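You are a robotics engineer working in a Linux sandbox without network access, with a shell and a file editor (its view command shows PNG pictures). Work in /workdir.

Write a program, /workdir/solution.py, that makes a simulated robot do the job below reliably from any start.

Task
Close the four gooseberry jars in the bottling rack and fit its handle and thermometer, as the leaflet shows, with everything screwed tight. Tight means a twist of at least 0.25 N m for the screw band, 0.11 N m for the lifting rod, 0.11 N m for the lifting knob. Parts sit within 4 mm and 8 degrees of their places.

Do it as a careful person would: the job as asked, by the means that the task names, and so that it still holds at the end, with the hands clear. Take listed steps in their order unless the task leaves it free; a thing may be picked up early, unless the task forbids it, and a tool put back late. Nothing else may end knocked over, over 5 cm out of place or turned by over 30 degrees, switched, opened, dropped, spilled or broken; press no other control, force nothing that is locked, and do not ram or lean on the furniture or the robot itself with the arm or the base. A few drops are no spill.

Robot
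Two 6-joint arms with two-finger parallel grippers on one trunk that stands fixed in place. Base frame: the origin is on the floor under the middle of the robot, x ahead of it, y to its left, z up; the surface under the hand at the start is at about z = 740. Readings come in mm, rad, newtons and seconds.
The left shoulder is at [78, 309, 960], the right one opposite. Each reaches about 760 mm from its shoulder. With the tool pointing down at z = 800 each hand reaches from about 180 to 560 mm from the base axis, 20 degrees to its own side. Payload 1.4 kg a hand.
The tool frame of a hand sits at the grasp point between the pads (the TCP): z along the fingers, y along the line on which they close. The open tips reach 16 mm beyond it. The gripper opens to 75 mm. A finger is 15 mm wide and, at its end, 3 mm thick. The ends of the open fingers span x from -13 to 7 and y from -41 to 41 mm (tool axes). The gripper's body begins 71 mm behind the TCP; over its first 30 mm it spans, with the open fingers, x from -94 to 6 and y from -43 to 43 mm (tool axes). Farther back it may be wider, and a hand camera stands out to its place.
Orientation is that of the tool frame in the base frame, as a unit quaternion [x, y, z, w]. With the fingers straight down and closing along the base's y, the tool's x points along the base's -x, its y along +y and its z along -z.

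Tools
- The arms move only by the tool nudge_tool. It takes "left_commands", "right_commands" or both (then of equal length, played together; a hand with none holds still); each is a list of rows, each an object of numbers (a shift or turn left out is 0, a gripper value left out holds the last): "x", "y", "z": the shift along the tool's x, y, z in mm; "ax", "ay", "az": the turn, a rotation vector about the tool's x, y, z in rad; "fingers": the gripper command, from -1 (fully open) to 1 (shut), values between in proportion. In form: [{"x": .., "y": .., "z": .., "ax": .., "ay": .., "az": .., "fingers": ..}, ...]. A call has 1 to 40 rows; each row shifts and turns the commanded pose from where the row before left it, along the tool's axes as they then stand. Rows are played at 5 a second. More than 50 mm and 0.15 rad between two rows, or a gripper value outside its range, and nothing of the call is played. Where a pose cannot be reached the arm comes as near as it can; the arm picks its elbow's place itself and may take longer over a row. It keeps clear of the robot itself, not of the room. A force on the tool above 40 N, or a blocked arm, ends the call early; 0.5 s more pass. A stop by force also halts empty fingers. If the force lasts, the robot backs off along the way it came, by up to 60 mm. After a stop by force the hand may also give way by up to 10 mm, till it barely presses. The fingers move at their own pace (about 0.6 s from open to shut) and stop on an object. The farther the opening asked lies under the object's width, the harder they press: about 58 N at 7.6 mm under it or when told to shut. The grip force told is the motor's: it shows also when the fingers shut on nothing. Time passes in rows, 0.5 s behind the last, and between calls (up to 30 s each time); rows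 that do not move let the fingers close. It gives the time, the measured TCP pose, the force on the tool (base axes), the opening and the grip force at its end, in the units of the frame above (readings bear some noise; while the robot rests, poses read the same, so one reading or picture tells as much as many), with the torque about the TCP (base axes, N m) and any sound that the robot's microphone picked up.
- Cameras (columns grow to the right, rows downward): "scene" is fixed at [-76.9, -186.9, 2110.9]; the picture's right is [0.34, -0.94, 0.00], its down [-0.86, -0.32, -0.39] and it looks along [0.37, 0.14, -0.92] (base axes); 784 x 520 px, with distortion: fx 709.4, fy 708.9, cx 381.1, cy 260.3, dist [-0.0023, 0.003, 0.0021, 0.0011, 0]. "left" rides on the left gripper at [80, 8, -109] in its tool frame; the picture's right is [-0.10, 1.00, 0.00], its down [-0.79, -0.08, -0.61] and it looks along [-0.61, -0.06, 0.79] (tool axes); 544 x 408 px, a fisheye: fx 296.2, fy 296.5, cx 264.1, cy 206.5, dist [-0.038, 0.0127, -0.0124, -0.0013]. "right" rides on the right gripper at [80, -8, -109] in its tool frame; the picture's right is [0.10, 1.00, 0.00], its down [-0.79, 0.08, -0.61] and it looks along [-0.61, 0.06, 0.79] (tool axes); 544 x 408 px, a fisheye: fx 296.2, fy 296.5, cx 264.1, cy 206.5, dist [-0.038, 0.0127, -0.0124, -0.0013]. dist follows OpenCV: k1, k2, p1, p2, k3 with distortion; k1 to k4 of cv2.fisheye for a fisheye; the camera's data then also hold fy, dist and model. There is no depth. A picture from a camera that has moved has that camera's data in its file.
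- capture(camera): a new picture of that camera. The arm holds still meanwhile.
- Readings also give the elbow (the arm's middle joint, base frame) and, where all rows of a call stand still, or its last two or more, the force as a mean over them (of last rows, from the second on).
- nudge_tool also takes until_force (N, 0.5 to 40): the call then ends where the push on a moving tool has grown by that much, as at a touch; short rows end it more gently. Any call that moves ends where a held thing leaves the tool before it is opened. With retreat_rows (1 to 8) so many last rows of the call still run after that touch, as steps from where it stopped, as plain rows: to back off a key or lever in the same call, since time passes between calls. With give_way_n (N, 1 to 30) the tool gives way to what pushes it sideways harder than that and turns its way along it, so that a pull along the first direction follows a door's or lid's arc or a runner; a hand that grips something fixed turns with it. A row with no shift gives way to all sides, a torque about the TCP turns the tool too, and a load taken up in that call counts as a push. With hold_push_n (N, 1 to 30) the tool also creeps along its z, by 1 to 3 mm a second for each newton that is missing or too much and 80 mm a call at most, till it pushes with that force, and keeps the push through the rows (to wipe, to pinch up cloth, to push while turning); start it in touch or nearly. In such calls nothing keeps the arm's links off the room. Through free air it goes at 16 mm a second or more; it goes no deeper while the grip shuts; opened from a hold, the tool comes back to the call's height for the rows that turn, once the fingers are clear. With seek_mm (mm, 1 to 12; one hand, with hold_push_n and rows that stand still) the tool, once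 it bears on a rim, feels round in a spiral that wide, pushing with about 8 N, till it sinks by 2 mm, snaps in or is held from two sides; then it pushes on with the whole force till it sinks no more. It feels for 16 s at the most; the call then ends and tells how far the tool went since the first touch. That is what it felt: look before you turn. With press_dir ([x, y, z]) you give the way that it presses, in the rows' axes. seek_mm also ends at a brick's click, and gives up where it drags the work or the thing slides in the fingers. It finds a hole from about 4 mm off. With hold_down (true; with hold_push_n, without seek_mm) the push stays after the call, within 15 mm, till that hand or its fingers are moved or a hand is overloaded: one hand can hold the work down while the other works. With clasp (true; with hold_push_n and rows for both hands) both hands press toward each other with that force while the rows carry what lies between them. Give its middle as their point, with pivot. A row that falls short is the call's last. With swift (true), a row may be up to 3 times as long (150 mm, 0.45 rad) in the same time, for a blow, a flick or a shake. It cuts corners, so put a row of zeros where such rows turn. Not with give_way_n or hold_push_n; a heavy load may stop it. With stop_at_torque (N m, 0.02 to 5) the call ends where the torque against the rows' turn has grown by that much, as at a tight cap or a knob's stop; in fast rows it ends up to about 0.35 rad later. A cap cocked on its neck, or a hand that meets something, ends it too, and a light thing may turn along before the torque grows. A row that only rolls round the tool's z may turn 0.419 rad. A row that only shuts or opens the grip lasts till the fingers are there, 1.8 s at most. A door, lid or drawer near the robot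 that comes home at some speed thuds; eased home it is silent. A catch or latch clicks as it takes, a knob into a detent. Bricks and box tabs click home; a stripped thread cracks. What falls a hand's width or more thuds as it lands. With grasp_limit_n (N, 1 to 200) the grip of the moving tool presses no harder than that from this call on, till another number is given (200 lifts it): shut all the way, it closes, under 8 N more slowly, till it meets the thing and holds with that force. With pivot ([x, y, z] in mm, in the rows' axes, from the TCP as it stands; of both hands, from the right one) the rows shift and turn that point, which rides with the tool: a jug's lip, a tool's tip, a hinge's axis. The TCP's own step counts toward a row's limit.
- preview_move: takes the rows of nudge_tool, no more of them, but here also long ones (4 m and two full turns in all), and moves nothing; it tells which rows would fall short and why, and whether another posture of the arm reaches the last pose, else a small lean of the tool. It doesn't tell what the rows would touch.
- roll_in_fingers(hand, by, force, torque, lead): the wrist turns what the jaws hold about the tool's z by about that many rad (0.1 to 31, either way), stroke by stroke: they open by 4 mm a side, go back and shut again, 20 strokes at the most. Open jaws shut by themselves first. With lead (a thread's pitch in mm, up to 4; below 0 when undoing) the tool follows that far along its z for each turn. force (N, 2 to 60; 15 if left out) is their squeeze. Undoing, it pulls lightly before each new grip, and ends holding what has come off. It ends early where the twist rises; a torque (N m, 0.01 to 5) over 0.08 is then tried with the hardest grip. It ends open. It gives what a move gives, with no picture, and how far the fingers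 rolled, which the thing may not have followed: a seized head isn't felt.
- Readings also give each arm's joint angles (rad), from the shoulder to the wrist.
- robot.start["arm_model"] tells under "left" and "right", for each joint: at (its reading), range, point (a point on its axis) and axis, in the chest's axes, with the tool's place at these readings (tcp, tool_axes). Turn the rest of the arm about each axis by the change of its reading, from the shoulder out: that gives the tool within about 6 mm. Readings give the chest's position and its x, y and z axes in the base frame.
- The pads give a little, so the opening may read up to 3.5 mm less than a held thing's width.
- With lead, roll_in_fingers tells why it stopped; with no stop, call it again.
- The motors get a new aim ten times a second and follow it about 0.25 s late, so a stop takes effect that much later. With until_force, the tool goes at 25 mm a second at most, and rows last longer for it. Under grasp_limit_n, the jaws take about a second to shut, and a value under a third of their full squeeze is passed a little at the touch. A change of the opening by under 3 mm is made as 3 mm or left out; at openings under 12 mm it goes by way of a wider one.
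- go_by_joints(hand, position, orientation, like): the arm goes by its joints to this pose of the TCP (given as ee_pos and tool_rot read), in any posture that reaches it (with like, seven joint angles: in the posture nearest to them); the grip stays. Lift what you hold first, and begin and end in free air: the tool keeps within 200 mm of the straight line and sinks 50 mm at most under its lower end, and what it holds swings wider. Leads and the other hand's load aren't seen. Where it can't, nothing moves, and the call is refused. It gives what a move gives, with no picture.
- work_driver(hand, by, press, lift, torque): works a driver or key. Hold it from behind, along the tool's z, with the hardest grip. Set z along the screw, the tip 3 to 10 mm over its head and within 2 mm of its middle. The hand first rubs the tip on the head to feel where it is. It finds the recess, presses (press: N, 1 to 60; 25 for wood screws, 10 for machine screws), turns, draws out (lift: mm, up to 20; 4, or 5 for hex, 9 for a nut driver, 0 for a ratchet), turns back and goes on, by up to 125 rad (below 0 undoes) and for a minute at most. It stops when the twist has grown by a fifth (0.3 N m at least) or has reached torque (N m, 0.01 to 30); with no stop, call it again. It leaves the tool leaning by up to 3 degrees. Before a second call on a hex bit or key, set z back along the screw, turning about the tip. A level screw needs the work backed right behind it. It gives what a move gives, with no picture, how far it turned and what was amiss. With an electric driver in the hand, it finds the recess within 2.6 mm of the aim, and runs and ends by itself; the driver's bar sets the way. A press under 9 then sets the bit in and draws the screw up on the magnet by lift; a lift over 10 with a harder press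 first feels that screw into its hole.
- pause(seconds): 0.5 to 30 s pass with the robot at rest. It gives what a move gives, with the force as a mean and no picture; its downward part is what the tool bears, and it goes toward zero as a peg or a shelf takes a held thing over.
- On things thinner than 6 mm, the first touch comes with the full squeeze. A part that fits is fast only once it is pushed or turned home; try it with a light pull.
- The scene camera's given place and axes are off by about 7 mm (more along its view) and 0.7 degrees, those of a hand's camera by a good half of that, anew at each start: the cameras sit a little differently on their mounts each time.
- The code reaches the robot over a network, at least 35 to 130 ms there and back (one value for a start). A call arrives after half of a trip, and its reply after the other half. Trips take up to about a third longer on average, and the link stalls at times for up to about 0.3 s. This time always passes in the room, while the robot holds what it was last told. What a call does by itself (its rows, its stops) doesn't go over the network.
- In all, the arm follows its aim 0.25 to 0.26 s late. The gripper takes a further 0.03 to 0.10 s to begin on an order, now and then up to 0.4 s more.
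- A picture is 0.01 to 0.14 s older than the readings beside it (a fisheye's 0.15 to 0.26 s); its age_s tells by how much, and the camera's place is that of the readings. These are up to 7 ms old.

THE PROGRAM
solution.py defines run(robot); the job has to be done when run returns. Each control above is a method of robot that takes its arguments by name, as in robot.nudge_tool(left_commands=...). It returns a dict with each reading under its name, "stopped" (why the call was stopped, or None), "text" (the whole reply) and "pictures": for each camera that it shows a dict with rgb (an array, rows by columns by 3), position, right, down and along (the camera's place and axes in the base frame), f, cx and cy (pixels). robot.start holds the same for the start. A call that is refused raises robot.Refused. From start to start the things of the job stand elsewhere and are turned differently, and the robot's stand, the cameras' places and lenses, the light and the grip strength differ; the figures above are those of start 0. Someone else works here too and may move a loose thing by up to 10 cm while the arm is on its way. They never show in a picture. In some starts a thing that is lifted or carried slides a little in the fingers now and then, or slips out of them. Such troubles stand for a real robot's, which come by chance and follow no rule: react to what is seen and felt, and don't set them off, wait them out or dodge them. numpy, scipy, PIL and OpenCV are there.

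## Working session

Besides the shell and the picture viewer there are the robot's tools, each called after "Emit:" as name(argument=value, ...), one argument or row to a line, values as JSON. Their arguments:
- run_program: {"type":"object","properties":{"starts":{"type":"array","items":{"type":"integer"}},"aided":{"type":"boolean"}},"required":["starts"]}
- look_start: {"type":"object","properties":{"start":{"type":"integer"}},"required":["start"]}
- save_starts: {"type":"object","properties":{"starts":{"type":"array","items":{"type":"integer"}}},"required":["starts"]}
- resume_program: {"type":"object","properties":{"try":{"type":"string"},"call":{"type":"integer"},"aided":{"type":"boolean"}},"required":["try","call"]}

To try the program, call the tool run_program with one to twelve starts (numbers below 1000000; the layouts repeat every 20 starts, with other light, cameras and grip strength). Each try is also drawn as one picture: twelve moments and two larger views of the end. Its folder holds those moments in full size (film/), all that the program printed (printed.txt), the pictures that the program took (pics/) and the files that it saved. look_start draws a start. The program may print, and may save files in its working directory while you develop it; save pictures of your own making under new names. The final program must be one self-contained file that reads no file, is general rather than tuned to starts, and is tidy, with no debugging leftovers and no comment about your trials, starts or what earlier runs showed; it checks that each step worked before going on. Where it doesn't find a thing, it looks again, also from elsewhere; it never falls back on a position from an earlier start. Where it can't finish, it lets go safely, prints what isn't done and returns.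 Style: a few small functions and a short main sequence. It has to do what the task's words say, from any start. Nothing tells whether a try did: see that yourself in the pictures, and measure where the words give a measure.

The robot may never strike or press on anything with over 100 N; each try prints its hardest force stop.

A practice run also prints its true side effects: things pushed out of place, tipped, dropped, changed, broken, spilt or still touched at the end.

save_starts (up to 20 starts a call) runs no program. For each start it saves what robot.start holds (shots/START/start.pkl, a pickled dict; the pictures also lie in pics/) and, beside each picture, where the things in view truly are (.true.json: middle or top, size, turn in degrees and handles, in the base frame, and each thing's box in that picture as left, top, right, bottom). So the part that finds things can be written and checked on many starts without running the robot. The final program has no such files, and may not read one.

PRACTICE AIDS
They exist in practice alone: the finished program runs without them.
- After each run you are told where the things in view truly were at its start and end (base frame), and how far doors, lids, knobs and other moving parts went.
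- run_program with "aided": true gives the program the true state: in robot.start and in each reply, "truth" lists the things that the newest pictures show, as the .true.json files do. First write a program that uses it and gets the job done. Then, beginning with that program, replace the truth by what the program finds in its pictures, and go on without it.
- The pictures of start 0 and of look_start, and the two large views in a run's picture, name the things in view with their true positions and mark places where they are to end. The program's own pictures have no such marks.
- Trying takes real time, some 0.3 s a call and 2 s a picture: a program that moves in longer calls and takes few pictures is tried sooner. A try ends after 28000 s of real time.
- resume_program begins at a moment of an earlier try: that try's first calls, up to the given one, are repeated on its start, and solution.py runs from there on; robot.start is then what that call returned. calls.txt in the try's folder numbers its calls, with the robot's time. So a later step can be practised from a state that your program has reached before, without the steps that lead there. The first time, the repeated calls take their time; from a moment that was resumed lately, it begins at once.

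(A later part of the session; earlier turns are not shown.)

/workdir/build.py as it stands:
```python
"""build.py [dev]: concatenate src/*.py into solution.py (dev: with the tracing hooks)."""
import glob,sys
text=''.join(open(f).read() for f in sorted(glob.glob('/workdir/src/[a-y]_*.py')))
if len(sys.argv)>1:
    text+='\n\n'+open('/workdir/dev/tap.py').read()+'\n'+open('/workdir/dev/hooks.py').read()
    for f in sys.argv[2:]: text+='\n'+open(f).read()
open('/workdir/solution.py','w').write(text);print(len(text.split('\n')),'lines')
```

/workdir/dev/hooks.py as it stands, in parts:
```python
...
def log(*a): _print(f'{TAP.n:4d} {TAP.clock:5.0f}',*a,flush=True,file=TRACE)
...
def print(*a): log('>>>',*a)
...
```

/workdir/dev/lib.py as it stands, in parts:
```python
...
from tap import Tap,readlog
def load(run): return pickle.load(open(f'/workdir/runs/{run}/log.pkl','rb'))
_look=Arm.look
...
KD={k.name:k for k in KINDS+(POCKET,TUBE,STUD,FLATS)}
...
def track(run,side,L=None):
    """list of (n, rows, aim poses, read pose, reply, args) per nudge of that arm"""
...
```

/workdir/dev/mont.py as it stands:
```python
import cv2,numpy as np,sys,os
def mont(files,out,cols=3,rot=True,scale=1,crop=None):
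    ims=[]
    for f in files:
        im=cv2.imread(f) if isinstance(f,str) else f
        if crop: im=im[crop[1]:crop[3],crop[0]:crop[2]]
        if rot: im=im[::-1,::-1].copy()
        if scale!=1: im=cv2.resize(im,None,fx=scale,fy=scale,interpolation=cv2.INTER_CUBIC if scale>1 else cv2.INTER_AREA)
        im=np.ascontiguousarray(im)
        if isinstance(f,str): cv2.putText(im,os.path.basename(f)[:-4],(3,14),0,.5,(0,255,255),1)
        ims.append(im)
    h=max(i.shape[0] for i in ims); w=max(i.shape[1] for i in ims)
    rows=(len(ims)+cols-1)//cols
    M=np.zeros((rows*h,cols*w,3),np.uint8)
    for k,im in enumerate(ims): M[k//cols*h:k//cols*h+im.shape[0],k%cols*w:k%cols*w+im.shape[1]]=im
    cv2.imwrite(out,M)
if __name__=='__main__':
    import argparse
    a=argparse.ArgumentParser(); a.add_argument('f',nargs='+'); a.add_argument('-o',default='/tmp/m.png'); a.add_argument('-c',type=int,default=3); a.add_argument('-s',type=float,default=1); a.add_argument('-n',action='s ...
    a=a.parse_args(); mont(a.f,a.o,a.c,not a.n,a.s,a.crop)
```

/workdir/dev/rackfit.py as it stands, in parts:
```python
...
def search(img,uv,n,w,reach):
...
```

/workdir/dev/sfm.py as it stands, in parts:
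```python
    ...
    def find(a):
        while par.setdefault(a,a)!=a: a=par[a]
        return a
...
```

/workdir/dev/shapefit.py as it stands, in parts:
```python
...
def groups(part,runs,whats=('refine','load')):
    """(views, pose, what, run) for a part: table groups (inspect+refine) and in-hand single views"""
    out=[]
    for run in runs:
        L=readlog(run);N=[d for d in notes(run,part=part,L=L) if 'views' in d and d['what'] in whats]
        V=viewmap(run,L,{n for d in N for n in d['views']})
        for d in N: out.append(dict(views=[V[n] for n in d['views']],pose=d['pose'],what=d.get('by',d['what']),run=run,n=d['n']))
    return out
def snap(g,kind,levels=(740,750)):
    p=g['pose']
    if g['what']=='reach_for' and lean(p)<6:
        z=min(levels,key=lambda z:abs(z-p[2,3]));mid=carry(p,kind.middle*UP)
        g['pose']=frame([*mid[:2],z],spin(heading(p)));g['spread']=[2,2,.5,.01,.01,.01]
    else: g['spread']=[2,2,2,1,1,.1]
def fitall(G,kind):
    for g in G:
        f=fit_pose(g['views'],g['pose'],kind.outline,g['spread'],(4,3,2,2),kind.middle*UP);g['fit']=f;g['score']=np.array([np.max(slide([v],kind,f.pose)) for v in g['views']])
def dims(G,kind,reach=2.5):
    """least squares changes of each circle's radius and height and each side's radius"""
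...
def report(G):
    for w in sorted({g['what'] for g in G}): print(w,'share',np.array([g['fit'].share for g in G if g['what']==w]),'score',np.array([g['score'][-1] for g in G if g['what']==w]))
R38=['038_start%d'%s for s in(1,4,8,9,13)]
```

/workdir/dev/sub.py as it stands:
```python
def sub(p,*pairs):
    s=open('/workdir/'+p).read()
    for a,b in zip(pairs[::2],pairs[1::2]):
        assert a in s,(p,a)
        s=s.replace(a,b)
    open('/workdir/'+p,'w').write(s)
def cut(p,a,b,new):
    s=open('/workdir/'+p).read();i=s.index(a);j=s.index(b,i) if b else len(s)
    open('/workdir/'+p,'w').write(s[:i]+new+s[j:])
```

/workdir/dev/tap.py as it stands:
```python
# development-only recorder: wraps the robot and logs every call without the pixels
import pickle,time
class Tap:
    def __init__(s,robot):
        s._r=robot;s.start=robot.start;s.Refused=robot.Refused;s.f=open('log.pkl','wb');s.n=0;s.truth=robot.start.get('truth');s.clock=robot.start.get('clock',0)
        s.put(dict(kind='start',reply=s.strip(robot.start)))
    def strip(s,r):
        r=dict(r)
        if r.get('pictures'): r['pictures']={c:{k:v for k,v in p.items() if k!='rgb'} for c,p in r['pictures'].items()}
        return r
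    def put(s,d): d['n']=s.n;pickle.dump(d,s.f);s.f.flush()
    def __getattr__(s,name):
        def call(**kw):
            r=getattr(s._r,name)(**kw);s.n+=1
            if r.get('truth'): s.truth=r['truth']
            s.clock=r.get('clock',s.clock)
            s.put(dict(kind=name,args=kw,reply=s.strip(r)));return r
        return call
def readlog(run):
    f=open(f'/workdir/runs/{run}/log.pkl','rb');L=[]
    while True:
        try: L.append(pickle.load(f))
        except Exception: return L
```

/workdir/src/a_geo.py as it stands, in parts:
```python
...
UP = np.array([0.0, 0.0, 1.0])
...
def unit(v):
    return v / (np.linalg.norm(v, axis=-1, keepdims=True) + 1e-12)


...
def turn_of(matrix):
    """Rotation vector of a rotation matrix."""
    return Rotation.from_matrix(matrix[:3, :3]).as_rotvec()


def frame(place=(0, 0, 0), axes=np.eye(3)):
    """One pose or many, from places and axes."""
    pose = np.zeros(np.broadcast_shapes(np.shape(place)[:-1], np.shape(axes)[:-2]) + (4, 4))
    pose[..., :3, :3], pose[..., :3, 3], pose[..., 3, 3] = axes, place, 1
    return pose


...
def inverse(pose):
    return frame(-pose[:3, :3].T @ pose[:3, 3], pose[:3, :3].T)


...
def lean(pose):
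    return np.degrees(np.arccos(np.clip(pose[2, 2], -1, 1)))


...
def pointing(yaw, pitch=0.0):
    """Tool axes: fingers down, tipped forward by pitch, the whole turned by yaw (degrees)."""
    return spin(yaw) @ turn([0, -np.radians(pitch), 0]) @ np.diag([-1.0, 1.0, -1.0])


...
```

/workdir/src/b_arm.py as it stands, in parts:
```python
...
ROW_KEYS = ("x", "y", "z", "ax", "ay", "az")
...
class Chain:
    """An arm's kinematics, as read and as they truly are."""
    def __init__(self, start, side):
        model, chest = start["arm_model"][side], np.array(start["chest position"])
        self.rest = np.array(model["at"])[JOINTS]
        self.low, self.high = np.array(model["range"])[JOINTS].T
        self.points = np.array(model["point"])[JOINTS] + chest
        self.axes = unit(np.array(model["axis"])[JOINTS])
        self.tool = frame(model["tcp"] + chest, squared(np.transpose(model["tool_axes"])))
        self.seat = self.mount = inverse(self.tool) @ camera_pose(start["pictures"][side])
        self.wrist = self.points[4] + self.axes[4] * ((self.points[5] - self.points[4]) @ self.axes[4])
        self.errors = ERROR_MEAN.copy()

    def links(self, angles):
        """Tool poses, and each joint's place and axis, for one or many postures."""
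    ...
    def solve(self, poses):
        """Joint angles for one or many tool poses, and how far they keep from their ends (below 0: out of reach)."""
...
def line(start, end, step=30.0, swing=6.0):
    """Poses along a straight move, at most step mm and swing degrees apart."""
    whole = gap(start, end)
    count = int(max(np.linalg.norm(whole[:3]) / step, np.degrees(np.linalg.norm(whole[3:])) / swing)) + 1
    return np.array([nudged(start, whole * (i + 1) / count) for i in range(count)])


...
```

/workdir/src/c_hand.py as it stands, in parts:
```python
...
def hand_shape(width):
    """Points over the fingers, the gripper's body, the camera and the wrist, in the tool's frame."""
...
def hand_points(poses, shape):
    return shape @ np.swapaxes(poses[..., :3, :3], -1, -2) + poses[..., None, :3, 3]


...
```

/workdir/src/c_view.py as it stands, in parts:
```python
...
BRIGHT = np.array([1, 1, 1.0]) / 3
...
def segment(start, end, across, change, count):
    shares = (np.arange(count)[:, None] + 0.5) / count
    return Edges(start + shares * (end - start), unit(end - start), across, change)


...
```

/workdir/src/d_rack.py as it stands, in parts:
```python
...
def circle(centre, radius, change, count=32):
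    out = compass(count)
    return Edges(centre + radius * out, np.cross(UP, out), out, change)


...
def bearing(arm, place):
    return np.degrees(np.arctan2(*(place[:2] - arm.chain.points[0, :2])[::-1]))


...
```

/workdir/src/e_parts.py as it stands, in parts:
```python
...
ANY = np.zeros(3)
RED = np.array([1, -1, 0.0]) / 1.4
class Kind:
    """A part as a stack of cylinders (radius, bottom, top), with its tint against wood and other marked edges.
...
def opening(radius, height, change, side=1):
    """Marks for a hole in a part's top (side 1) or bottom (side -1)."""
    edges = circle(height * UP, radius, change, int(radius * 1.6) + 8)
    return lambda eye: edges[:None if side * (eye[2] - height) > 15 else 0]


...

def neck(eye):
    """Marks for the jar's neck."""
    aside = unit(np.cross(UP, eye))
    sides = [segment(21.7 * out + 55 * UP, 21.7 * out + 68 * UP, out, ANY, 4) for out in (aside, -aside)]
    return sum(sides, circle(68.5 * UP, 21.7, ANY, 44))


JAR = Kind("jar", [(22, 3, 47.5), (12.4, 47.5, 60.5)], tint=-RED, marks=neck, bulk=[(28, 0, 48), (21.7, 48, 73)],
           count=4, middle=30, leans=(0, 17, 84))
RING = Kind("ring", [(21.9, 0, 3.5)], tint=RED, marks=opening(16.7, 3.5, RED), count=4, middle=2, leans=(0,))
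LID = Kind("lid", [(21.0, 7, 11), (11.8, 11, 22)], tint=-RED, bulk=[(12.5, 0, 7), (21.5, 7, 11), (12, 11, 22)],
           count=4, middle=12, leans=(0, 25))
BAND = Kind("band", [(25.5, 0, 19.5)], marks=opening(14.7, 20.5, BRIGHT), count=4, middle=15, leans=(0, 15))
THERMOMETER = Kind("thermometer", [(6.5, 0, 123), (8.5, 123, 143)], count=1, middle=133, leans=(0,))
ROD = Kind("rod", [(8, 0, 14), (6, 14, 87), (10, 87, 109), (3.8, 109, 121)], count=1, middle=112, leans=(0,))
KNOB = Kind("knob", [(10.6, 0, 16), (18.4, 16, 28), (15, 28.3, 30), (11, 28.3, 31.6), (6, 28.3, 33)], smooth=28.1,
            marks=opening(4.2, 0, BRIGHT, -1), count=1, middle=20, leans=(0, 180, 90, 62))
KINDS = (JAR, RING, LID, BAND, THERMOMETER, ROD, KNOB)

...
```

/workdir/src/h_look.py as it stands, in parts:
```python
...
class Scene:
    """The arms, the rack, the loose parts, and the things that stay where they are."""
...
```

View /tmp/m.png

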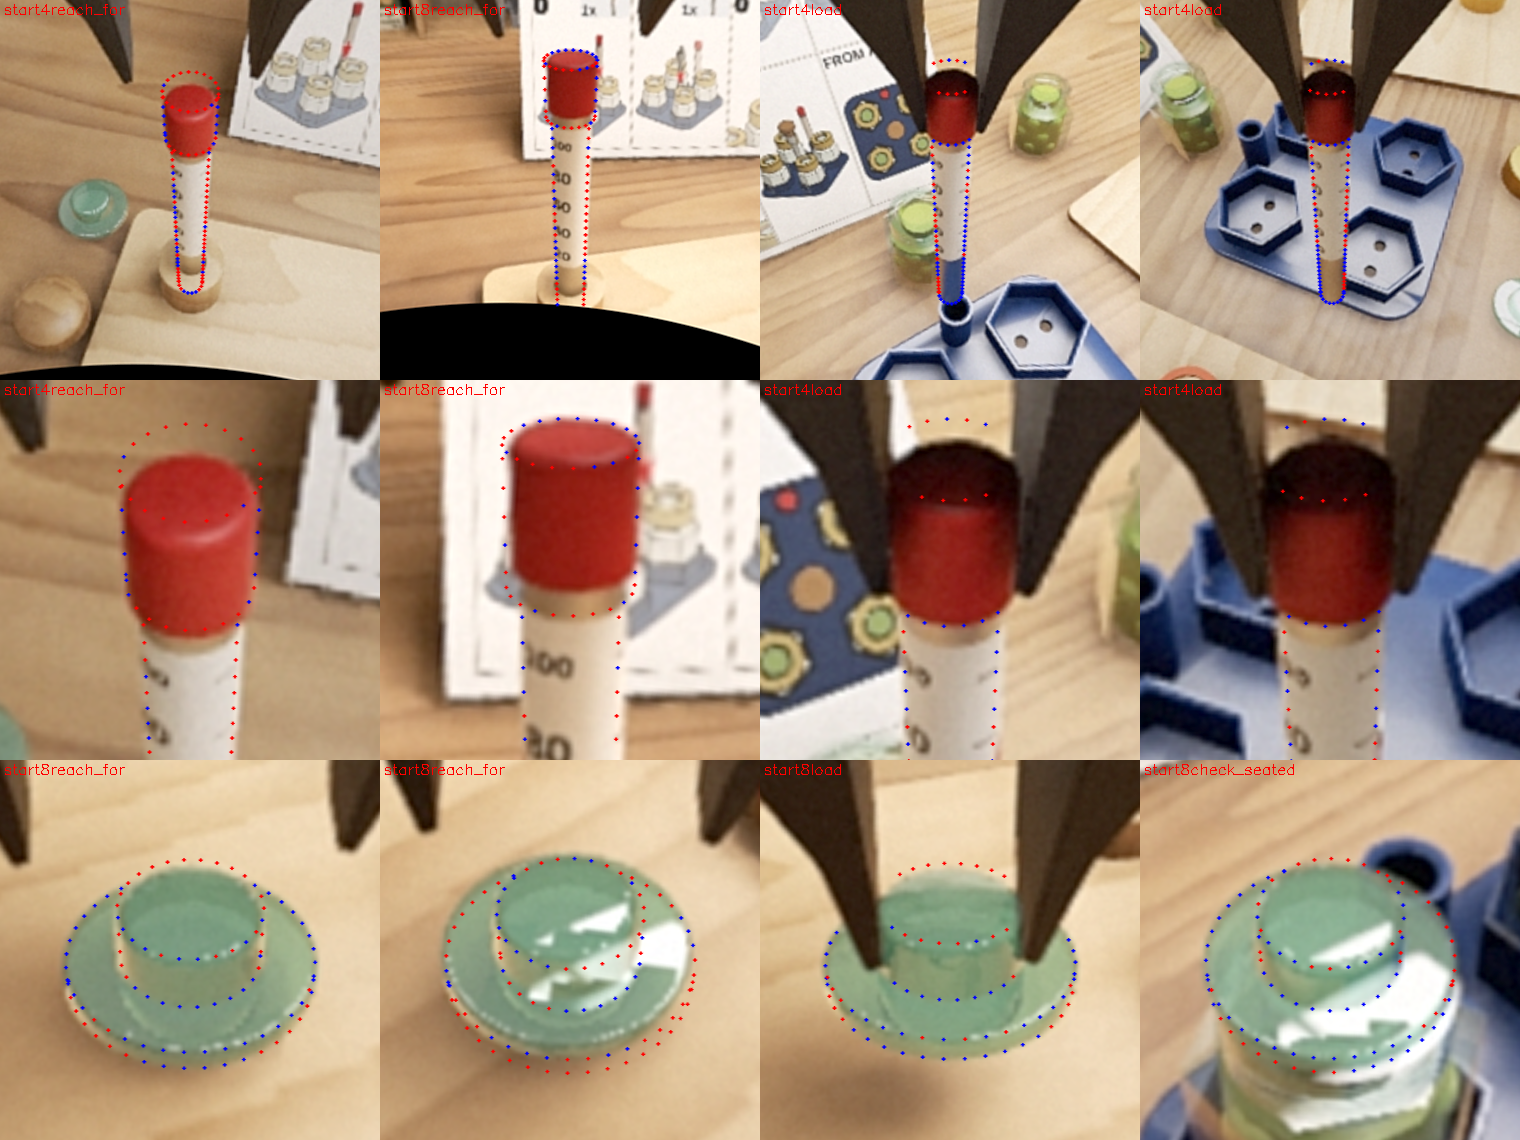

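```bash
cd /workdir; cat > /tmp/a.py <<'EOF'
from sub import *
cut('src/e_parts.py','def neck(eye)','KNOB = Kind','''def neck(eye):
    """Marks for the jar's neck, and for its contents, which show through the glass only from the side."""
    aside = unit(np.cross(UP, eye))
    lines = [(21.8, 55, 68, 4)] + [(22.2, 4, 40, 9)] * int(abs(unit(eye - 30 * UP)[2]) < 0.55)
    sides = [segment(radius * out + low * UP, radius * out + high * UP, out, ANY, count)
             for radius, low, high, count in lines for out in (aside, -aside)]
    return sum(sides, circle(68.8 * UP, 21.6, ANY, 44))


JAR = Kind("jar", [(22, 46.8, 47.8), (12.7, 47.8, 61)], tint=-RED, marks=neck, bulk=[(28, 0, 48), (21.7, 48, 73)],
           count=4, middle=30, leans=(0, 17, 84))
RING = Kind("ring", [(21.9, 0, 3.5)], tint=RED, marks=opening(16.7, 3.5, RED), count=4, middle=2, leans=(0, 25))
LID = Kind("lid", [(20.9, 7.3, 11.2), (11.6, 11.2, 20.8)], tint=-RED, bulk=[(12.5, 0, 7), (21.5, 7, 11), (12, 11, 22)],
           count=4, middle=12, leans=(0, 25))
BAND = Kind("band", [(25.5, 0, 19.5)], marks=opening(14.7, 20.5, BRIGHT), count=4, middle=15, leans=(0, 15))
THERMOMETER = Kind("thermometer", [(6.75, 0, 125), (8.1, 125, 141.5)], count=1, middle=133, leans=(0,))
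ROD = Kind("rod", [(8, 0, 14), (6, 14, 87), (10, 87, 109), (3.8, 109, 121)], count=1, middle=112, leans=(0,))
''')
EOF
dev/py /tmp/a.py
cat > /tmp/a.py <<'EOF'
from shapefit import *
for name,levels in (('thermometer',(750,)),('rod',(750,)),('lid',(740,750)),('band',(740,750)),('ring',(750,762)),('jar',(740,750))):
    K=KD[name];G=groups(name,R38+(['047_start24','047_start29','047_start38'] if name=='ring' else []))
    for g in G:
        snap(g,K,levels)
        if g['what']=='load': g['spread']=[3,3,3,2,4,.1]
        if g['what']=='run': g['what']='reach_for';snap(g,K,levels)
    G=[g for g in G if lean(g['pose'])<6 or name=='thermometer']
    print('==',name);fitall(G,K);report(G);dims(G,K)
EOF
dev/py /tmp/a.py | cut -c1-330
```

```text
== thermometer
check_seated share [0.54 0.13 0.6  0.31] score [ 0.22 -0.07  0.34 -0.1 ]
load share [0.71 0.65 0.83 0.68 0.68 0.65 0.59 0.61 0.56 0.57 0.68 0.72 0.56 0.65] score [0.29 0.21 0.32 0.22 0.17 0.19 0.16 0.19 0.16 0.14 0.18 0.24 0.1  0.14]
reach_for share [0.4  0.5  0.49 0.51] score [0.11 0.2  0.25 0.15]
(6.7, 0.0)       n    64 met 0.44 r 6.86±0.28 z -0.02±1.17
(6.7, 'side')    n   117 met 0.62 r 6.91±0.16 
(6.8, 0.0)       n   135 met 0.53 r 6.85±0.31 z 0.07±0.94
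(6.8, 'side')    n  1602 met 0.55 r 6.91±0.04 
(8.1, 125.0)     n   240 met 0.64 r 8.11±0.14 z 124.22±0.32
(8.1, 141.5)     n   457 met 0.58 r 7.93±0.08 z 141.42±0.26
(8.1, 'side')    n   128 met 0.69 r 8.19±0.10 
== rod
check_seated share [0.61 0.64 0.68 0.65 0.67 0.66 0.6  0.63] score [0.25 0.24 0.27 0.28 0.27 0.25 0.17 0.2 ]
load share [0.67 0.67 0.7  0.69 0.57 0.61 0.68 0.7 ] score [0.26 0.2  0.3  0.21 0.21 0.17 0.28 0.24]
reach_for share [0.59 0.68 0.54 0.7 ] score [0.24 0.36 0.27 0.31]
(3.8, 109.0)     n   219 met 0.65 r 3.82±0.12 z 109.35±0.32
(3.8, 121.0)     n   392 met 0.47 r 3.35±0.08 z 120.80±0.27
(3.8, 'side')    n   168 met 0.66 r 3.79±0.08 
(6.0, 14.0)      n   254 met 0.50 r 7.58±0.19 z 14.49±0.60
(6.0, 'side')    n   822 met 0.76 r 5.95±0.04 
(8.0, 0.0)       n   287 met 0.77 r 7.86±0.14 z -0.67±0.57
(8.0, 14.0)      n   394 met 0.73 r 7.93±0.08 z 14.78±0.42
(8.0, 'side')    n   166 met 0.85 r 7.84±0.11 
(10.0, 109.0)    n   505 met 0.70 r 9.74±0.06 z 108.85±0.26
(10.0, 87.0)     n   305 met 0.72 r 9.81±0.11 z 86.66±0.35
(10.0, 'side')   n   200 met 0.78 r 9.96±0.08 
== lid
check_seated share [0.58 0.49 0.55 0.7  0.65 0.53] score [0.35 0.28 0.24 0.27 0.29 0.29]
load share [0.75 0.82 0.83 0.84 0.36 0.64 0.65 0.72 0.82 0.58 0.57] score [0.24 0.25 0.27 0.29 0.1  0.27 0.29 0.31 0.28 0.25 0.3 ]
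reach_for share [0.67 0.61 0.36 0.56 0.48 0.47] score [0.36 0.44 0.18 0.34 0.38 0.3 ]
(11.6, 11.2)     n   430 met 0.61 r 12.10±0.11 z 11.56±0.29
(11.6, 20.8)     n   806 met 0.56 r 11.47±0.05 z 20.76±0.23
(11.6, 'side')   n   101 met 0.50 r 11.36±0.12 
(20.9, 11.2)     n  1238 met 0.71 r 20.97±0.04 z 11.13±0.23
(20.9, 7.3)      n   650 met 0.51 r 20.57±0.09 z 7.29±0.28
(20.9, 'side')   n    70 met 0.70 r 21.06±0.12 
== band
check_seated share [0.83 0.79 0.77 0.69 0.74 0.66 0.58 0.66 0.64 0.2  0.78 0.55 0.71 0.56] score [0.46 0.47 0.49 0.44 0.46 0.44 0.39 0.41 0.47 0.02 0.49 0.5  0.49 0.46]
load share [0.59 0.66 0.67 0.68 0.68 0.68 0.71 0.64 0.58 0.51 0.95 0.99 0.61 0.72] score [0.33 0.35 0.28 0.34 0.38 0.3  0.35 0.33 0.26 0.26 0.48 0.48 0.34 0.35]
reach_for share [0.64 0.55 0.75 0.46 0.51 0.65 0.49] score [0.4  0.13 0.45 0.34 0.23 0.57 0.39]
(14.7, 20.5)     n  1519 met 0.49 r 14.76±0.04 z 20.70±0.21
(25.5, 0.0)      n  1019 met 0.79 r 25.54±0.07 z 0.14±0.27
(25.5, 19.5)     n  2144 met 0.66 r 25.41±0.04 z 19.73±0.21
(25.5, 'side')   n   362 met 0.63 r 25.54±0.06 
== ring
check_seated share [0.87 0.91] score [0.53 0.58]
load share [0.95 0.92 0.94 0.96] score [0.4  0.4  0.44 0.4 ]
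reach_for share [0.78 0.81 0.84 0.78 0.46 0.54 0.9  0.64 0.4  0.06 0.51 0.5  0.52 0.57 0.81 0.73 0.81 0.72 0.61 0.64 0.5  0.72] score [ 0.49  0.5   0.53  0.43  0.33  0.35  0.47  0.42  0.47 -0.1   0.43  0.41  0.41  0.4   0.37  0.44  0.4   0.39  0.39  0.43  0.38  0.42]
(16.7, 3.5)      n  2408 met 0.76 r 16.80±0.02 z 3.56±0.13
(21.9, 0.0)      n  1395 met 0.65 r 21.83±0.05 z 0.37±0.18
(21.9, 3.5)      n  3042 met 0.74 r 21.97±0.02 z 3.40±0.12
(21.9, 'side')   n   140 met 0.73 r 22.00±0.09 
== jar
check_seated share [0.42 0.4  0.48 0.47 0.48 0.5  0.48 0.52 0.39 0.32 0.29] score [0.3  0.2  0.28 0.16 0.28 0.3  0.3  0.2  0.16 0.11 0.02]
load share [0.35 0.34 0.49 0.5  0.27 0.28 0.32 0.35 0.31 0.33 0.27 0.28 0.47 0.38 0.57 0.44 0.32 0.32 0.29 0.43 0.55 0.58 0.46 0.34 0.47 0.36 0.27 0.28 0.3 ] score [ 0.12  0.08  0.17  0.2  -0.01  0.03  0.02  0.04  0.02  0.02  0.03  0.05  0.14  0.11  0.27  0.24  0.05  0.11  0.07  0.22  0.19  0.22  0.21  0.12  0.2   0.14  0.02  0.
reach_for share [0.48 0.47 0.42 0.36 0.39 0.25 0.44 0.37 0.17 0.21] score [ 0.3   0.22  0.3   0.2   0.26  0.08  0.26  0.19 -0.05 -0.02]
(12.7, 47.8)     n   914 met 0.30 r 12.58±0.07 z 48.06±0.22
(12.7, 61.0)     n  1834 met 0.41 r 12.76±0.04 z 61.15±0.18
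(12.7, 'side')   n   396 met 0.50 r 13.08±0.06 
(21.6, 68.8)     n  2599 met 0.60 r 21.54±0.03 z 68.99±0.17
(21.8, 'side')   n   339 met 0.58 r 21.95±0.07 
(22.0, 46.8)     n  1322 met 0.09 r 22.37±0.10 z 48.10±0.29
(22.0, 47.8)     n  2232 met 0.32 r 22.07±0.05 z 48.03±0.19
(22.2, 'side')   n   159 met 0.46 r 22.25±0.11 
```

```bash
cd /workdir; cat > /tmp/a.py <<'EOF'
from sub import *
sub('src/e_parts.py','[(22, 46.8, 47.8), (12.7, 47.8, 61)]','[(22, 47.6, 48), (12.8, 48, 61.1)]','[(6.75, 0, 125), (8.1, 125, 141.5)]','[(6.85, 0, 124.3), (8.1, 124.3, 141.4)]',
'[(8, 0, 14), (6, 14, 87), (10, 87, 109), (3.8, 109, 121)]','[(7.9, 0, 14.5), (6, 14.5, 87), (9.85, 87, 109), (3.7, 109, 120.8)]')
from lib import *
for run in sorted(os.listdir('runs')):
    if run<'035' or not os.path.exists(f'runs/{run}/log.pkl'): continue
    L=readlog(run);n=0
    for side in('left','right'):
        C=Chain(L[0]['reply'],side)
        for k,aims,rd,r,a in track(run,side,L):
            if 'body' in r['text'] or 'itself' in r['text']:
                n+=1
                if n<=2:
                    i=r['text'].find('body');print(run,k,side,repr(r['text'][max(0,i-150):i+120]));q=C.solve(aims[-1])[0];t,P,_=C.links(q);print('  tcp',aims[-1][:3,3],'z',aims[-1][:3,2],'x',aims[-1][:3,0],'q',q,'\n',P.round().tolist())
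print(L[0]['reply']['arm_model']['right'])
EOF
dev/py /tmp/a.py | cut -c1-900
```

```text
Traceback (most recent call last):
  File "/tmp/a.py", line 5, in <module>
    for run in sorted(os.listdir('runs')):
                      ~~~~~~~~~~^^^^^^^^
FileNotFoundError: [Errno 2] No such file or directory: 'runs'
```

```bash
cd /workdir; sed -i '1,3d' /tmp/a.py; sed -i "s#os.listdir('runs')#os.listdir('/workdir/runs')#; s#f'runs/{run}#f'/workdir/runs/{run}#" /tmp/a.py; dev/py /tmp/a.py | cut -c1-900
```

```text
038_start1 416 left "826, 0.588]\nleft_elbow: [111.9, 256.0, 1220.1]\nleft hand out of reach, approached as far as the arm can: row 1 (row 1: the arm would meet the robot's body; short by 10.0 mm and 0.017 rad)\nright_ee_pos: [238.7, -464.5, 969.2]\nright_tool_rot: [0.168, 0.985, 0.034, -0.01]\n"
  tcp [279.57 139.28 784.03] z [ 0.39  0.02 -0.92] x [-0.92  0.05 -0.38] q [0.7  0.21 2.48 0.16 1.84 0.62] 
 [[60.0, 300.0, 919.0], [75.0, 287.0, 960.0], [116.0, 252.0, 1219.0], [239.0, 147.0, 1025.0], [285.0, 109.0, 966.0], [269.0, 134.0, 922.0]]
038_start1 417 left "826, 0.588]\nleft_elbow: [111.9, 256.0, 1220.1]\nleft hand out of reach, approached as far as the arm can: row 1 (row 1: the arm would meet the robot's body; short by 6.0 mm and 0.017 rad)\nright_ee_pos: [238.6, -464.5, 969.2]\nright_tool_rot: [0.168, 0.985, 0.034, -0.01]\nr"
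  tcp [280.14 139.17 777.66] z [ 0.39  0.02 -0.92] x [-0.92  0.05 -0.39] q [0.7  0.23 2.49 0.13 1.84 0.62] 
 [[60.0, 300.0, 919.0], [75.0, 287.0, 960.0], [121.0, 248.0, 1217.0], [240.0, 147.0, 1019.0], [285.0, 109.0, 959.0], [270.0, 134.0, 915.0]]
038_start8 512 right "538, 0.3]\nright_elbow: [86.0, -303.0, 1224.1]\nright hand out of reach, approached as far as the arm can: row 6 (row 6: the arm would meet the robot's body; short by 1.0 mm and 0.052 rad)\nright joints allow a turn about the tool's z of: [0.349, 0.0]\nchest position: [-0.1"
  tcp [ 227.25 -290.2   803.15] z [-0.03  0.02 -1.  ] x [-0.66 -0.75  0.  ] q [ 0.19  0.04  2.57  0.56  1.54 -0.66] 
 [[60.0, -300.0, 919.0], [80.0, -296.0, 960.0], [91.0, -294.0, 1224.0], [264.0, -261.0, 1043.0], [300.0, -254.0, 968.0], [261.0, -260.0, 934.0]]
038_start8 515 right "3, 0.257]\nright_elbow: [88.0, -303.0, 1224.0]\nright hand out of reach, approached as far as the arm can: row 7 (row 7: the arm would meet the robot's body; short by 1.0 mm and 0.122 rad)\nright joints allow a turn about the tool's z of: [0.524, 0.0]\nchest position: [-0.1"
  tcp [ 227.25 -290.2   803.15] z [-0.03  0.02 -1.  ] x [-0.66 -0.75  0.  ] q [ 0.19  0.04  2.57  0.56  1.54 -0.66] 
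 [[60.0, -300.0, 919.0], [80.0, -296.0, 960.0], [91.0, -294.0, 1224.0], [264.0, -261.0, 1043.0], [300.0, -254.0, 968.0], [261.0, -260.0, 934.0]]
038_start9 288 right " 0.824]\nright_elbow: [45.0, -325.0, 1218.9]\nright hand out of reach, approached as far as the arm can: row 16 (row 16: the arm would meet the robot's body; short by 17.0 mm and 0.0 rad)\nright joints allow a turn about the tool's z of: [1.222, -1.92]\nchest position: [0.1"
  tcp [ 272.18 -106.56  842.37] z [ 0.78  0.05 -0.62] x [-0.62  0.05 -0.78] q [ 1.03 -0.09  2.71 -0.11  2.27  0.82] 
 [[60.0, -300.0, 919.0], [70.0, -283.0, 960.0], [58.0, -304.0, 1223.0], [147.0, -155.0, 1040.0], [186.0, -90.0, 1003.0], [197.0, -116.0, 958.0]]
043_start24 133 left ".688, 0.321]\nleft_elbow: [73.9, 294.8, 1224.0]\nleft hand out of reach, approached as far as the arm can: row 1 (row 1: the arm would meet the robot's body; short by 5.0 mm and 0.0 rad)\nright_ee_pos: [230.4, -472.1, 971.1]\nright_tool_rot: [0.153, 0.988, -0.004, -0.01]\nri"
  tcp [281.64 223.8  787.19] z [ 0.38 -0.02 -0.92] x [-0.92  0.01 -0.38] q [0.35 0.03 2.68 0.05 1.68 0.32] 
 [[60.0, 300.0, 919.0], [79.0, 293.0, 960.0], [85.0, 291.0, 1224.0], [233.0, 237.0, 1026.0], [293.0, 214.0, 972.0], [272.0, 226.0, 925.0]]
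043_start24 134 left ".688, 0.321]\nleft_elbow: [73.9, 294.8, 1224.0]\nleft hand out of reach, approached as far as the arm can: row 1 (row 1: the arm would meet the robot's body; short by 8.0 mm and 0.0 rad)\nright_ee_pos: [230.4, -472.1, 971.1]\nright_tool_rot: [0.153, 0.988, -0.004, -0.01]\nri"
  tcp [281.67 222.87 782.49] z [ 0.39 -0.02 -0.92] x [-0.92  0.01 -0.39] q [0.36 0.05 2.69 0.02 1.68 0.32] 
 [[60.0, 300.0, 919.0], [79.0, 293.0, 960.0], [91.0, 289.0, 1224.0], [232.0, 236.0, 1022.0], [292.0, 214.0, 968.0], [272.0, 226.0, 920.0]]
{'at': [0.28519, 0.2426, 0.0, 1.64235, 1.25751, 1.56504, 0.28536], 'range': [[-2.58309, 3.01942], [-1.53589, 2.05949], [0.0, 0.0], [0.03491, 3.05433], [-1.53589, 1.53589], [0.03491, 3.10669], [-2.05949, 2.05949]], 'point': [[60.0, -300.0, -40.9], [79.2, -294.3, 0.0], [79.2, -294.3, 0.0], [140.1, -276.5, 256.3], [381.4, -205.7, 237.6], [419.3, -194.7, 163.6], [381.3, -205.6, 128.3]], 'axis': [[0.0, 0.0, 1.0], [-0.2814, 0.9596, 0.0], [0.0, 0.0, 0.0], [-0.2814, 0.9596, 0.0], [-0.2814, 0.9596, 0.0], [-0.9596, -0.2814, 0.001], [-0.0026, 0.0053, -1.0]], 'slides': [False, False, False, False, False, False, False], 'tcp': [337.0, -204.9, -2.6], 'tool_axes': [[-1.0, 0.0001, 0.0026], [0.0001, 1.0, 0.0053], [-0.0026, 0.0053, -1.0]]}
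```

```bash
cd /workdir; cat > /tmp/exp.py <<'EOF'
def run(robot):
    global TAP
    TAP=Tap(robot);s=Scene(TAP);rng=np.random.default_rng(1);out=[]
    for arm in s.arms:
        side=np.sign(arm.chain.points[0,1]);n=0
        while n<450:
            p=np.array([rng.uniform(170,360),side*rng.uniform(-120,560),rng.uniform(755,1000)])
            T=frame(p,pointing(bearing(arm,p)+rng.uniform(-115,115),rng.uniform(-50,70)))
            q,room=arm.chain.solve(T)
            if room<.02 or hand_points(T,hand_shape(50))[:,0].min()>200: continue
            step=inverse(arm.aim)@T;row=dict(zip(ROW_KEYS,np.r_[step[:3,3],turn_of(step)].tolist()))
            r=robot.preview_move(**{arm.side+'_commands':[row]});n+=1
            out.append((arm.side,T,q,r['text']))
    pickle.dump(out,open('prev.pkl','wb'))
EOF
python build.py dev /tmp/exp.py
```

```text
1799 lines
```

Emit:
run_program(
  starts=[24],
  aided=true,
)

```text
start 24: the program ran to its end; ended at 44 s after 900 calls; force stops 0; side effects: none; picture: runs/048_start24/film.png
truly, at the start (base frame, mm): bottling rack middle [410.0, 50.0, 765.0], turned -90.0 degrees; gooseberry jar middle [439.0, -321.0, 776.0], turned -50.0 degrees; rubber ring middle [285.0, 235.0, 764.0], turned -90.0 degrees; glass lid middle [255.0, 94.0, 751.0], turned 39.0 degrees; gooseberry jar middle [616.0, -123.0, 776.0], turned -180.0 degrees; rubber ring middle [360.0, 235.0, 764.0], turned -90.0 degrees; glass lid middle [360.0, 310.0, 761.0], turned -90.0 degrees; gooseberry jar middle [316.0, -339.0, 776.0], turned -113.0 degrees; rubber ring middle [435.0, 235.0, 764.0], turned -90.0 degrees; glass lid middle [435.0, 310.0, 761.0], turned -90.0 degrees; gooseberry jar middle [552.0, 40.0, 776.0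], turned -106.0 degrees; rubber ring middle [510.0, 235.0, 764.0], turned -90.0 degrees; glass lid middle [546.0, 456.0, 751.0], turned 119.0 degrees; bottling thermometer middle [510.0, 385.0, 821.0], turned -90.0 degrees; screw band middle [263.0, -27.0, 750.0], turned -57.0 degrees; screw band middle [355.0, -251.0, 760.0], turned -83.0 degrees
truly, at the end (base frame, mm): bottling rack middle [410.0, 50.0, 765.0], turned -90.0 degrees; gooseberry jar middle [439.0, -321.0, 776.0], turned -50.0 degrees; rubber ring middle [285.0, 235.0, 764.0], turned -90.0 degrees; glass lid middle [255.0, 94.0, 751.0], turned 39.0 degrees; gooseberry jar middle [616.0, -123.0, 776.0], turned -180.0 degrees; rubber ring middle [360.0, 235.0, 764.0], turned -90.0 degrees; glass lid middle [360.0, 310.0, 761.0], turned -90.0 degrees; gooseberry jar middle [316.0, -339.0, 776.0], turned -113.0 degrees; rubber ring middle [435.0, 235.0, 764.0], turned -90.0 degrees; glass lid middle [435.0, 310.0, 761.0], turned -90.0 degrees; gooseberry jar middle [552.0, 40.0, 776.0], turned -106.0 degrees; rubber ring middle [510.0, 235.0, 764.0], turned -90.0 degrees; glass lid middle [546.0, 456.0, 751.0], turned 119.0 degrees; bottling thermometer middle [510.0, 385.0, 821.0], turned -90.0 degrees; screw band middle [263.0, -27.0, 750.0], turned -57.0 degrees; screw band middle [355.0, -251.0, 760.0], turned -83.0 degrees
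```

```bash
cd /workdir; cat > /tmp/a.py <<'EOF'
from lib import *
import re,collections
D=pickle.load(open('/workdir/runs/048_start24/prev.pkl','rb'))
c=collections.Counter(re.sub(r'[-\d.]+','#',d[3])[:260] for d in D)
for k,v in c.most_common(8): print(v,repr(k))
EOF
dev/py /tmp/a.py
```

```text
585 'every row is in reach'
51 "right hand would fall short: row # (row #: the arm would meet the robot's body; short by # mm and # rad; no clear posture reaches the last pose from here; it does with the tool turned by [#, #, #] rad about the base axes)"
40 'left hand would fall short: row # (row #: the arm would meet the other arm; short by # mm and # rad; no clear posture reaches the last pose from here; it does with the tool turned by [#, #, #] rad about the base axes)'
40 "left hand would fall short: row # (row #: the arm would meet the robot's body; short by # mm and # rad; no clear posture reaches the last pose from here; it does with the tool turned by [#, #, #] rad about the base axes)"
34 "right hand would fall short: row # (row #: the arm would meet the robot's body; short by # mm and # rad; no clear posture reaches the last pose from here)"
31 "left hand would fall short: row # (row #: the arm would meet the robot's body; short by # mm and # rad; no clear posture reaches the last pose from here)"
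27 'right hand would fall short: row # (row #: the arm would meet the other arm; short by # mm and # rad; no clear posture reaches the last pose from here; it does with the tool turned by [#, #, #] rad about the base axes)'
21 'left hand would fall short: row # (row #: the arm would meet the other arm; short by # mm and # rad; no clear posture reaches the last pose from here)'
```

```bash
cd /workdir; cat > /tmp/a.py <<'EOF'
from lib import *
D=pickle.load(open('/workdir/runs/048_start24/prev.pkl','rb'))
import collections,re
print(collections.Counter(re.search(r'\(row \d+: ([^;]*)',d[3]).group(1) if 'short' in d[3] else 'ok' for d in D))
D=[d for d in D if 'other arm' not in d[3] and ('body' in d[3] or 'every' in d[3])]
T=np.array([d[1] for d in D]);bad=np.array(['body' in d[3] for d in D]);Q=np.array([d[2] for d in D]);sg=np.array([1 if d[0]=='left' else -1 for d in D])
P=hand_points(T,hand_shape(50));P[...,1]*=sg[:,None]
# plot the point of the hand with least x
im=np.full((700,1400,3),255,np.uint8)
i=P[...,0].argmin(1);M=P[np.arange(len(P)),i]
for m,b in zip(M,bad):
    c=(0,0,255) if b else (0,160,0)
    cv2.circle(im,(int(m[1]+200)*1,int(650-m[0]*3)),3,c,-1);cv2.circle(im,(int((m[2]-740)*1.5+800),int(650-m[0]*3)),3,c,-1)
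for x in range(0,201,50): cv2.line(im,(0,650-3*x),(1400,650-3*x),(200,200,200));cv2.putText(im,str(x),(0,650-3*x),0,.5,(0,0,0))
for y in range(-100,600,100): cv2.putText(im,str(y),(y+200,690),0,.5,(0,0,0))
for z in range(750,1150,50): cv2.putText(im,str(z),(int((z-740)*1.5+800),690),0,.5,(0,0,0))
cv2.imwrite('/tmp/m.png',im);print(len(D),bad.sum())
EOF
dev/py /tmp/a.py
```

```text
Counter({'ok': 585, "the arm would meet the robot's body": 192, 'the arm would meet the other arm': 120, 'joint 4 at its end (1 is at the shoulder)': 3})
777 192
```

View /tmp/m.png

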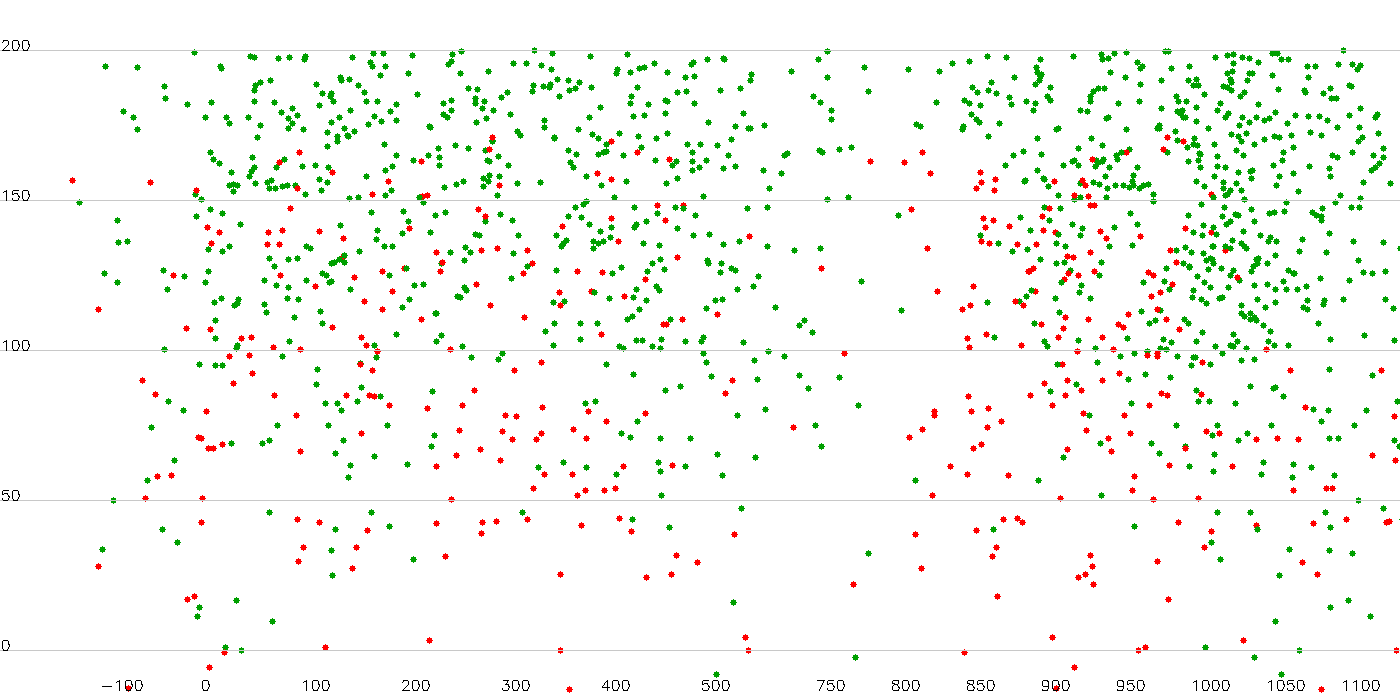

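```bash
cd /workdir; cat > /tmp/a.py <<'EOF'
from lib import *
from scipy.optimize import differential_evolution
D=pickle.load(open('/workdir/runs/048_start24/prev.pkl','rb'))
D=[d for d in D if 'other arm' not in d[3] and ('body' in d[3] or 'every' in d[3])]
T=np.array([d[1] for d in D]);bad=np.array(['body' in d[3] for d in D]);Q=np.array([d[2] for d in D]);sg=np.array([1 if d[0]=='left' else -1 for d in D])
S=hand_shape(50);S=S[S[:,2]<-50]
P=hand_points(T,S);P[...,1]=np.abs(P[...,1])
def dist(p):
    a=np.maximum(np.maximum(P[...,0]-p[0],P[...,1]-p[1]),P[...,2]-p[2])
    b=np.linalg.norm(P-[p[3],300,p[4]],axis=-1)-p[5]
    return np.minimum(a,b).min(1)
loss=lambda p:np.mean(np.logaddexp(0,np.clip(np.where(bad,1,-1)*dist(p)/5,-30,6)))
r=differential_evolution(loss,[(120,200),(300,480),(860,980),(40,110),(880,1020),(50,150)],seed=1,maxiter=40,popsize=10,tol=1e-3);print(r.x,r.fun);d=dist(r.x)
print('bad with d>0',np.sort(d[bad&(d>0)]).round(),'\nok with d<0',np.sort(d[~bad&(d<0)]).round())
for i in np.where(bad&(d>12))[0]: print(T[i,:3,3].round(),T[i,:3,2],Q[i],round(d[i]),D[i][3][70:110])
EOF
dev/py /tmp/a.py
```

```text
[172.47 480.   865.71  40.   907.48 108.37] 0.2495944448678792
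bad with d>0 [ 1.  1.  1.  1.  2.  2.  2.  2.  4.  5.  6.  6.  7.  8.  8.  9.  9. 11. 13. 13. 14. 14. 15. 17. 20. 22. 23. 24. 24. 26. 27. 31. 31. 32. 33. 42. 51.] 
ok with d<0 [-26. -19. -19. -18. -18. -17. -16. -14. -13. -13. -12.  -9.  -7.  -7.  -6.  -6.  -5.  -5.  -4.  -4.  -3.  -1.  -1.  -0.  -0.]
[195. 143. 838.] [ 0.  0. -1.] [ 0.66 -0.05  2.47  0.72  1.57  1.3 ] 24 's body; short by 6.0 mm and 0.017 rad; 
[185. 132. 854.] [-0.09  0.1  -0.99] [0.92 0.19 2.17 0.91 1.57 0.04] 31 's body; short by 24.0 mm and 0.122 rad;
[180. 160. 865.] [-0.51 -0.25 -0.82] [0.33 0.29 2.26 1.04 1.16 0.7 ] 32 's body; short by 14.0 mm and 0.052 rad;
[186.  55. 830.] [-0.08 -0.07 -0.99] [ 1.18  0.21  2.21  0.68  1.47 -1.22] 15 's body; short by 42.0 mm and 0.471 rad;
[183.  85. 865.] [-0.54 -0.43 -0.72] [0.48 0.38 2.23 0.9  0.89 1.02] 24 's body; short by 16.0 mm and 0.087 rad;
[190. 423. 960.] [ 0.91 -0.14 -0.39] [-1.6  -0.33  2.45  1.44  0.44 -2.02] 14 's body; short by 145.0 mm and 0.576 rad
[171. 511. 777.] [ 0.29 -0.43 -0.85] [-1.44  0.7   2.01  0.85  1.22  0.65] 22 's body; short by 147.0 mm and 0.75 rad;
[207. 165. 833.] [-0.25 -0.32 -0.91] [ 0.61 -0.1   2.52  0.73  1.15 -1.62] 13 's body; short by 7.0 mm and 0.087 rad; 
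[210. 271. 834.] [-0.07 -0.42 -0.9 ] [-0.01 -0.27  2.66  0.84  1.13 -1.77] 13 's body; short by 5.0 mm and 0.035 rad; 
[ 191. -235.  795.] [-0.53 -0.38 -0.76] [ 0.54  0.72  2.07  1.06  1.63 -0.06] 14 t's body; short by 18.0 mm and 0.07 rad;
[173. -67. 865.] [-0.41  0.35 -0.84] [0.62 0.22 2.3  0.78 1.02 1.29] 20 t's body; short by 21.0 mm and 0.105 rad
[181. -29. 851.] [-0.17  0.05 -0.98] [0.92 0.32 2.03 0.86 1.41 1.19] 33 t's body; short by 5.0 mm and 0.0 rad; n
[ 170. -527.  979.] [ 0.77 -0.49 -0.4 ] [-1.59 -0.71  2.63  0.36  0.67 -0.59] 27 t's body; short by 222.0 mm and 0.611 ra
[ 174. -481.  845.] [-0.09  0.18 -0.98] [-1.03  0.29  2.11  0.94  1.56  0.06] 31 t's body; short by 84.0 mm and 0.227 rad
[ 221. -534.  929.] [ 0.73 -0.32 -0.61] [-1.25 -0.41  2.55  0.28  0.94 -0.6 ] 51 t's body; short by 186.0 mm and 0.419 ra
[ 198. -177.  841.] [-0.13  0.49 -0.86] [ 0.48 -0.28  2.65  0.65  1.05 -1.32] 17 t's body; short by 15.0 mm and 0.157 rad
[ 187. -169.  865.] [ 0.   -0.03 -1.  ] [ 0.98 -0.09  2.4   0.86  1.59 -0.72] 42 t's body; short by 22.0 mm and 0.209 rad
[ 204. -556.  769.] [ 0.8   0.13 -0.58] [-1.44  0.51  2.33  0.35  0.62 -1.63] 26 t's body; short by 300.0 mm and 0.559 ra
[ 202. -178.  837.] [-0.    0.06 -1.  ] [ 0.84 -0.08  2.49  0.68  1.53 -0.78] 23 t's body; short by 14.0 mm and 0.122 rad
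```

```bash
cd /workdir; cat > /tmp/a.py <<'EOF'
from lib import *
from scipy.optimize import differential_evolution
import re
D=pickle.load(open('/workdir/runs/048_start24/prev.pkl','rb'))
D=[d for d in D if 'other arm' not in d[3] and ('body' in d[3] or 'every' in d[3]) and d[1][0,3]>215 and abs(d[2][0])<1.22]
for run in ['038_start1','038_start8','038_start9','043_start24']:
    L=readlog(run)
    for side in('left','right'):
        X=[(side,aims[-1],np.zeros(6),'body short by 1 mm') for k,aims,rd,r,a in track(run,side,L) if 'body' in r['text']][:1];D+=X*3
T=np.array([d[1] for d in D]);bad=np.array(['body' in d[3] for d in D]);Q=np.array([d[2] for d in D]);print(len(D),bad.sum())
S=hand_shape(50);S=S[S[:,2]<-50]
P=hand_points(T,S);P[...,1]=np.abs(P[...,1])
def dist(p):
    a=np.hypot(np.maximum(P[...,0]-p[0],0),np.maximum(P[...,2]-p[1],0))-p[2]
    b=np.hypot(np.hypot(P[...,0]-60,P[...,1]-300),np.maximum(P[...,2]-p[3],0))-p[4]
    return np.minimum(a,b).min(1)
loss=lambda p:np.mean(np.where(bad,3,1)*np.logaddexp(0,np.clip(np.where(bad,1,-1)*dist(p)/4,-30,8)))
r=differential_evolution(loss,[(60,180),(780,980),(1,100),(850,1020),(50,150)],seed=1,maxiter=40,popsize=10,tol=1e-3);print(r.x,r.fun);d=dist(r.x)
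print('bad with d>0',np.sort(d[bad&(d>0)]).round(),'\nok with d<0',np.sort(d[~bad&(d<0)]).round(),d[-12::3])
EOF
dev/py /tmp/a.py
```

```text
485 76
[167.74 842.27   9.88 912.07 101.25] 0.26134210266922964
bad with d>0 [ 1.  1.  1.  6. 11.] 
ok with d<0 [-34. -30. -25. -20. -17. -16. -10. -10. -10. -10. -10. -10. -10. -10.  -9.  -9.  -6.  -6.  -5.  -5.  -5.  -4.  -3.  -3.  -2.  -1.  -0.  -0.] [-9.77  1.29 -9.88 -8.53]
```

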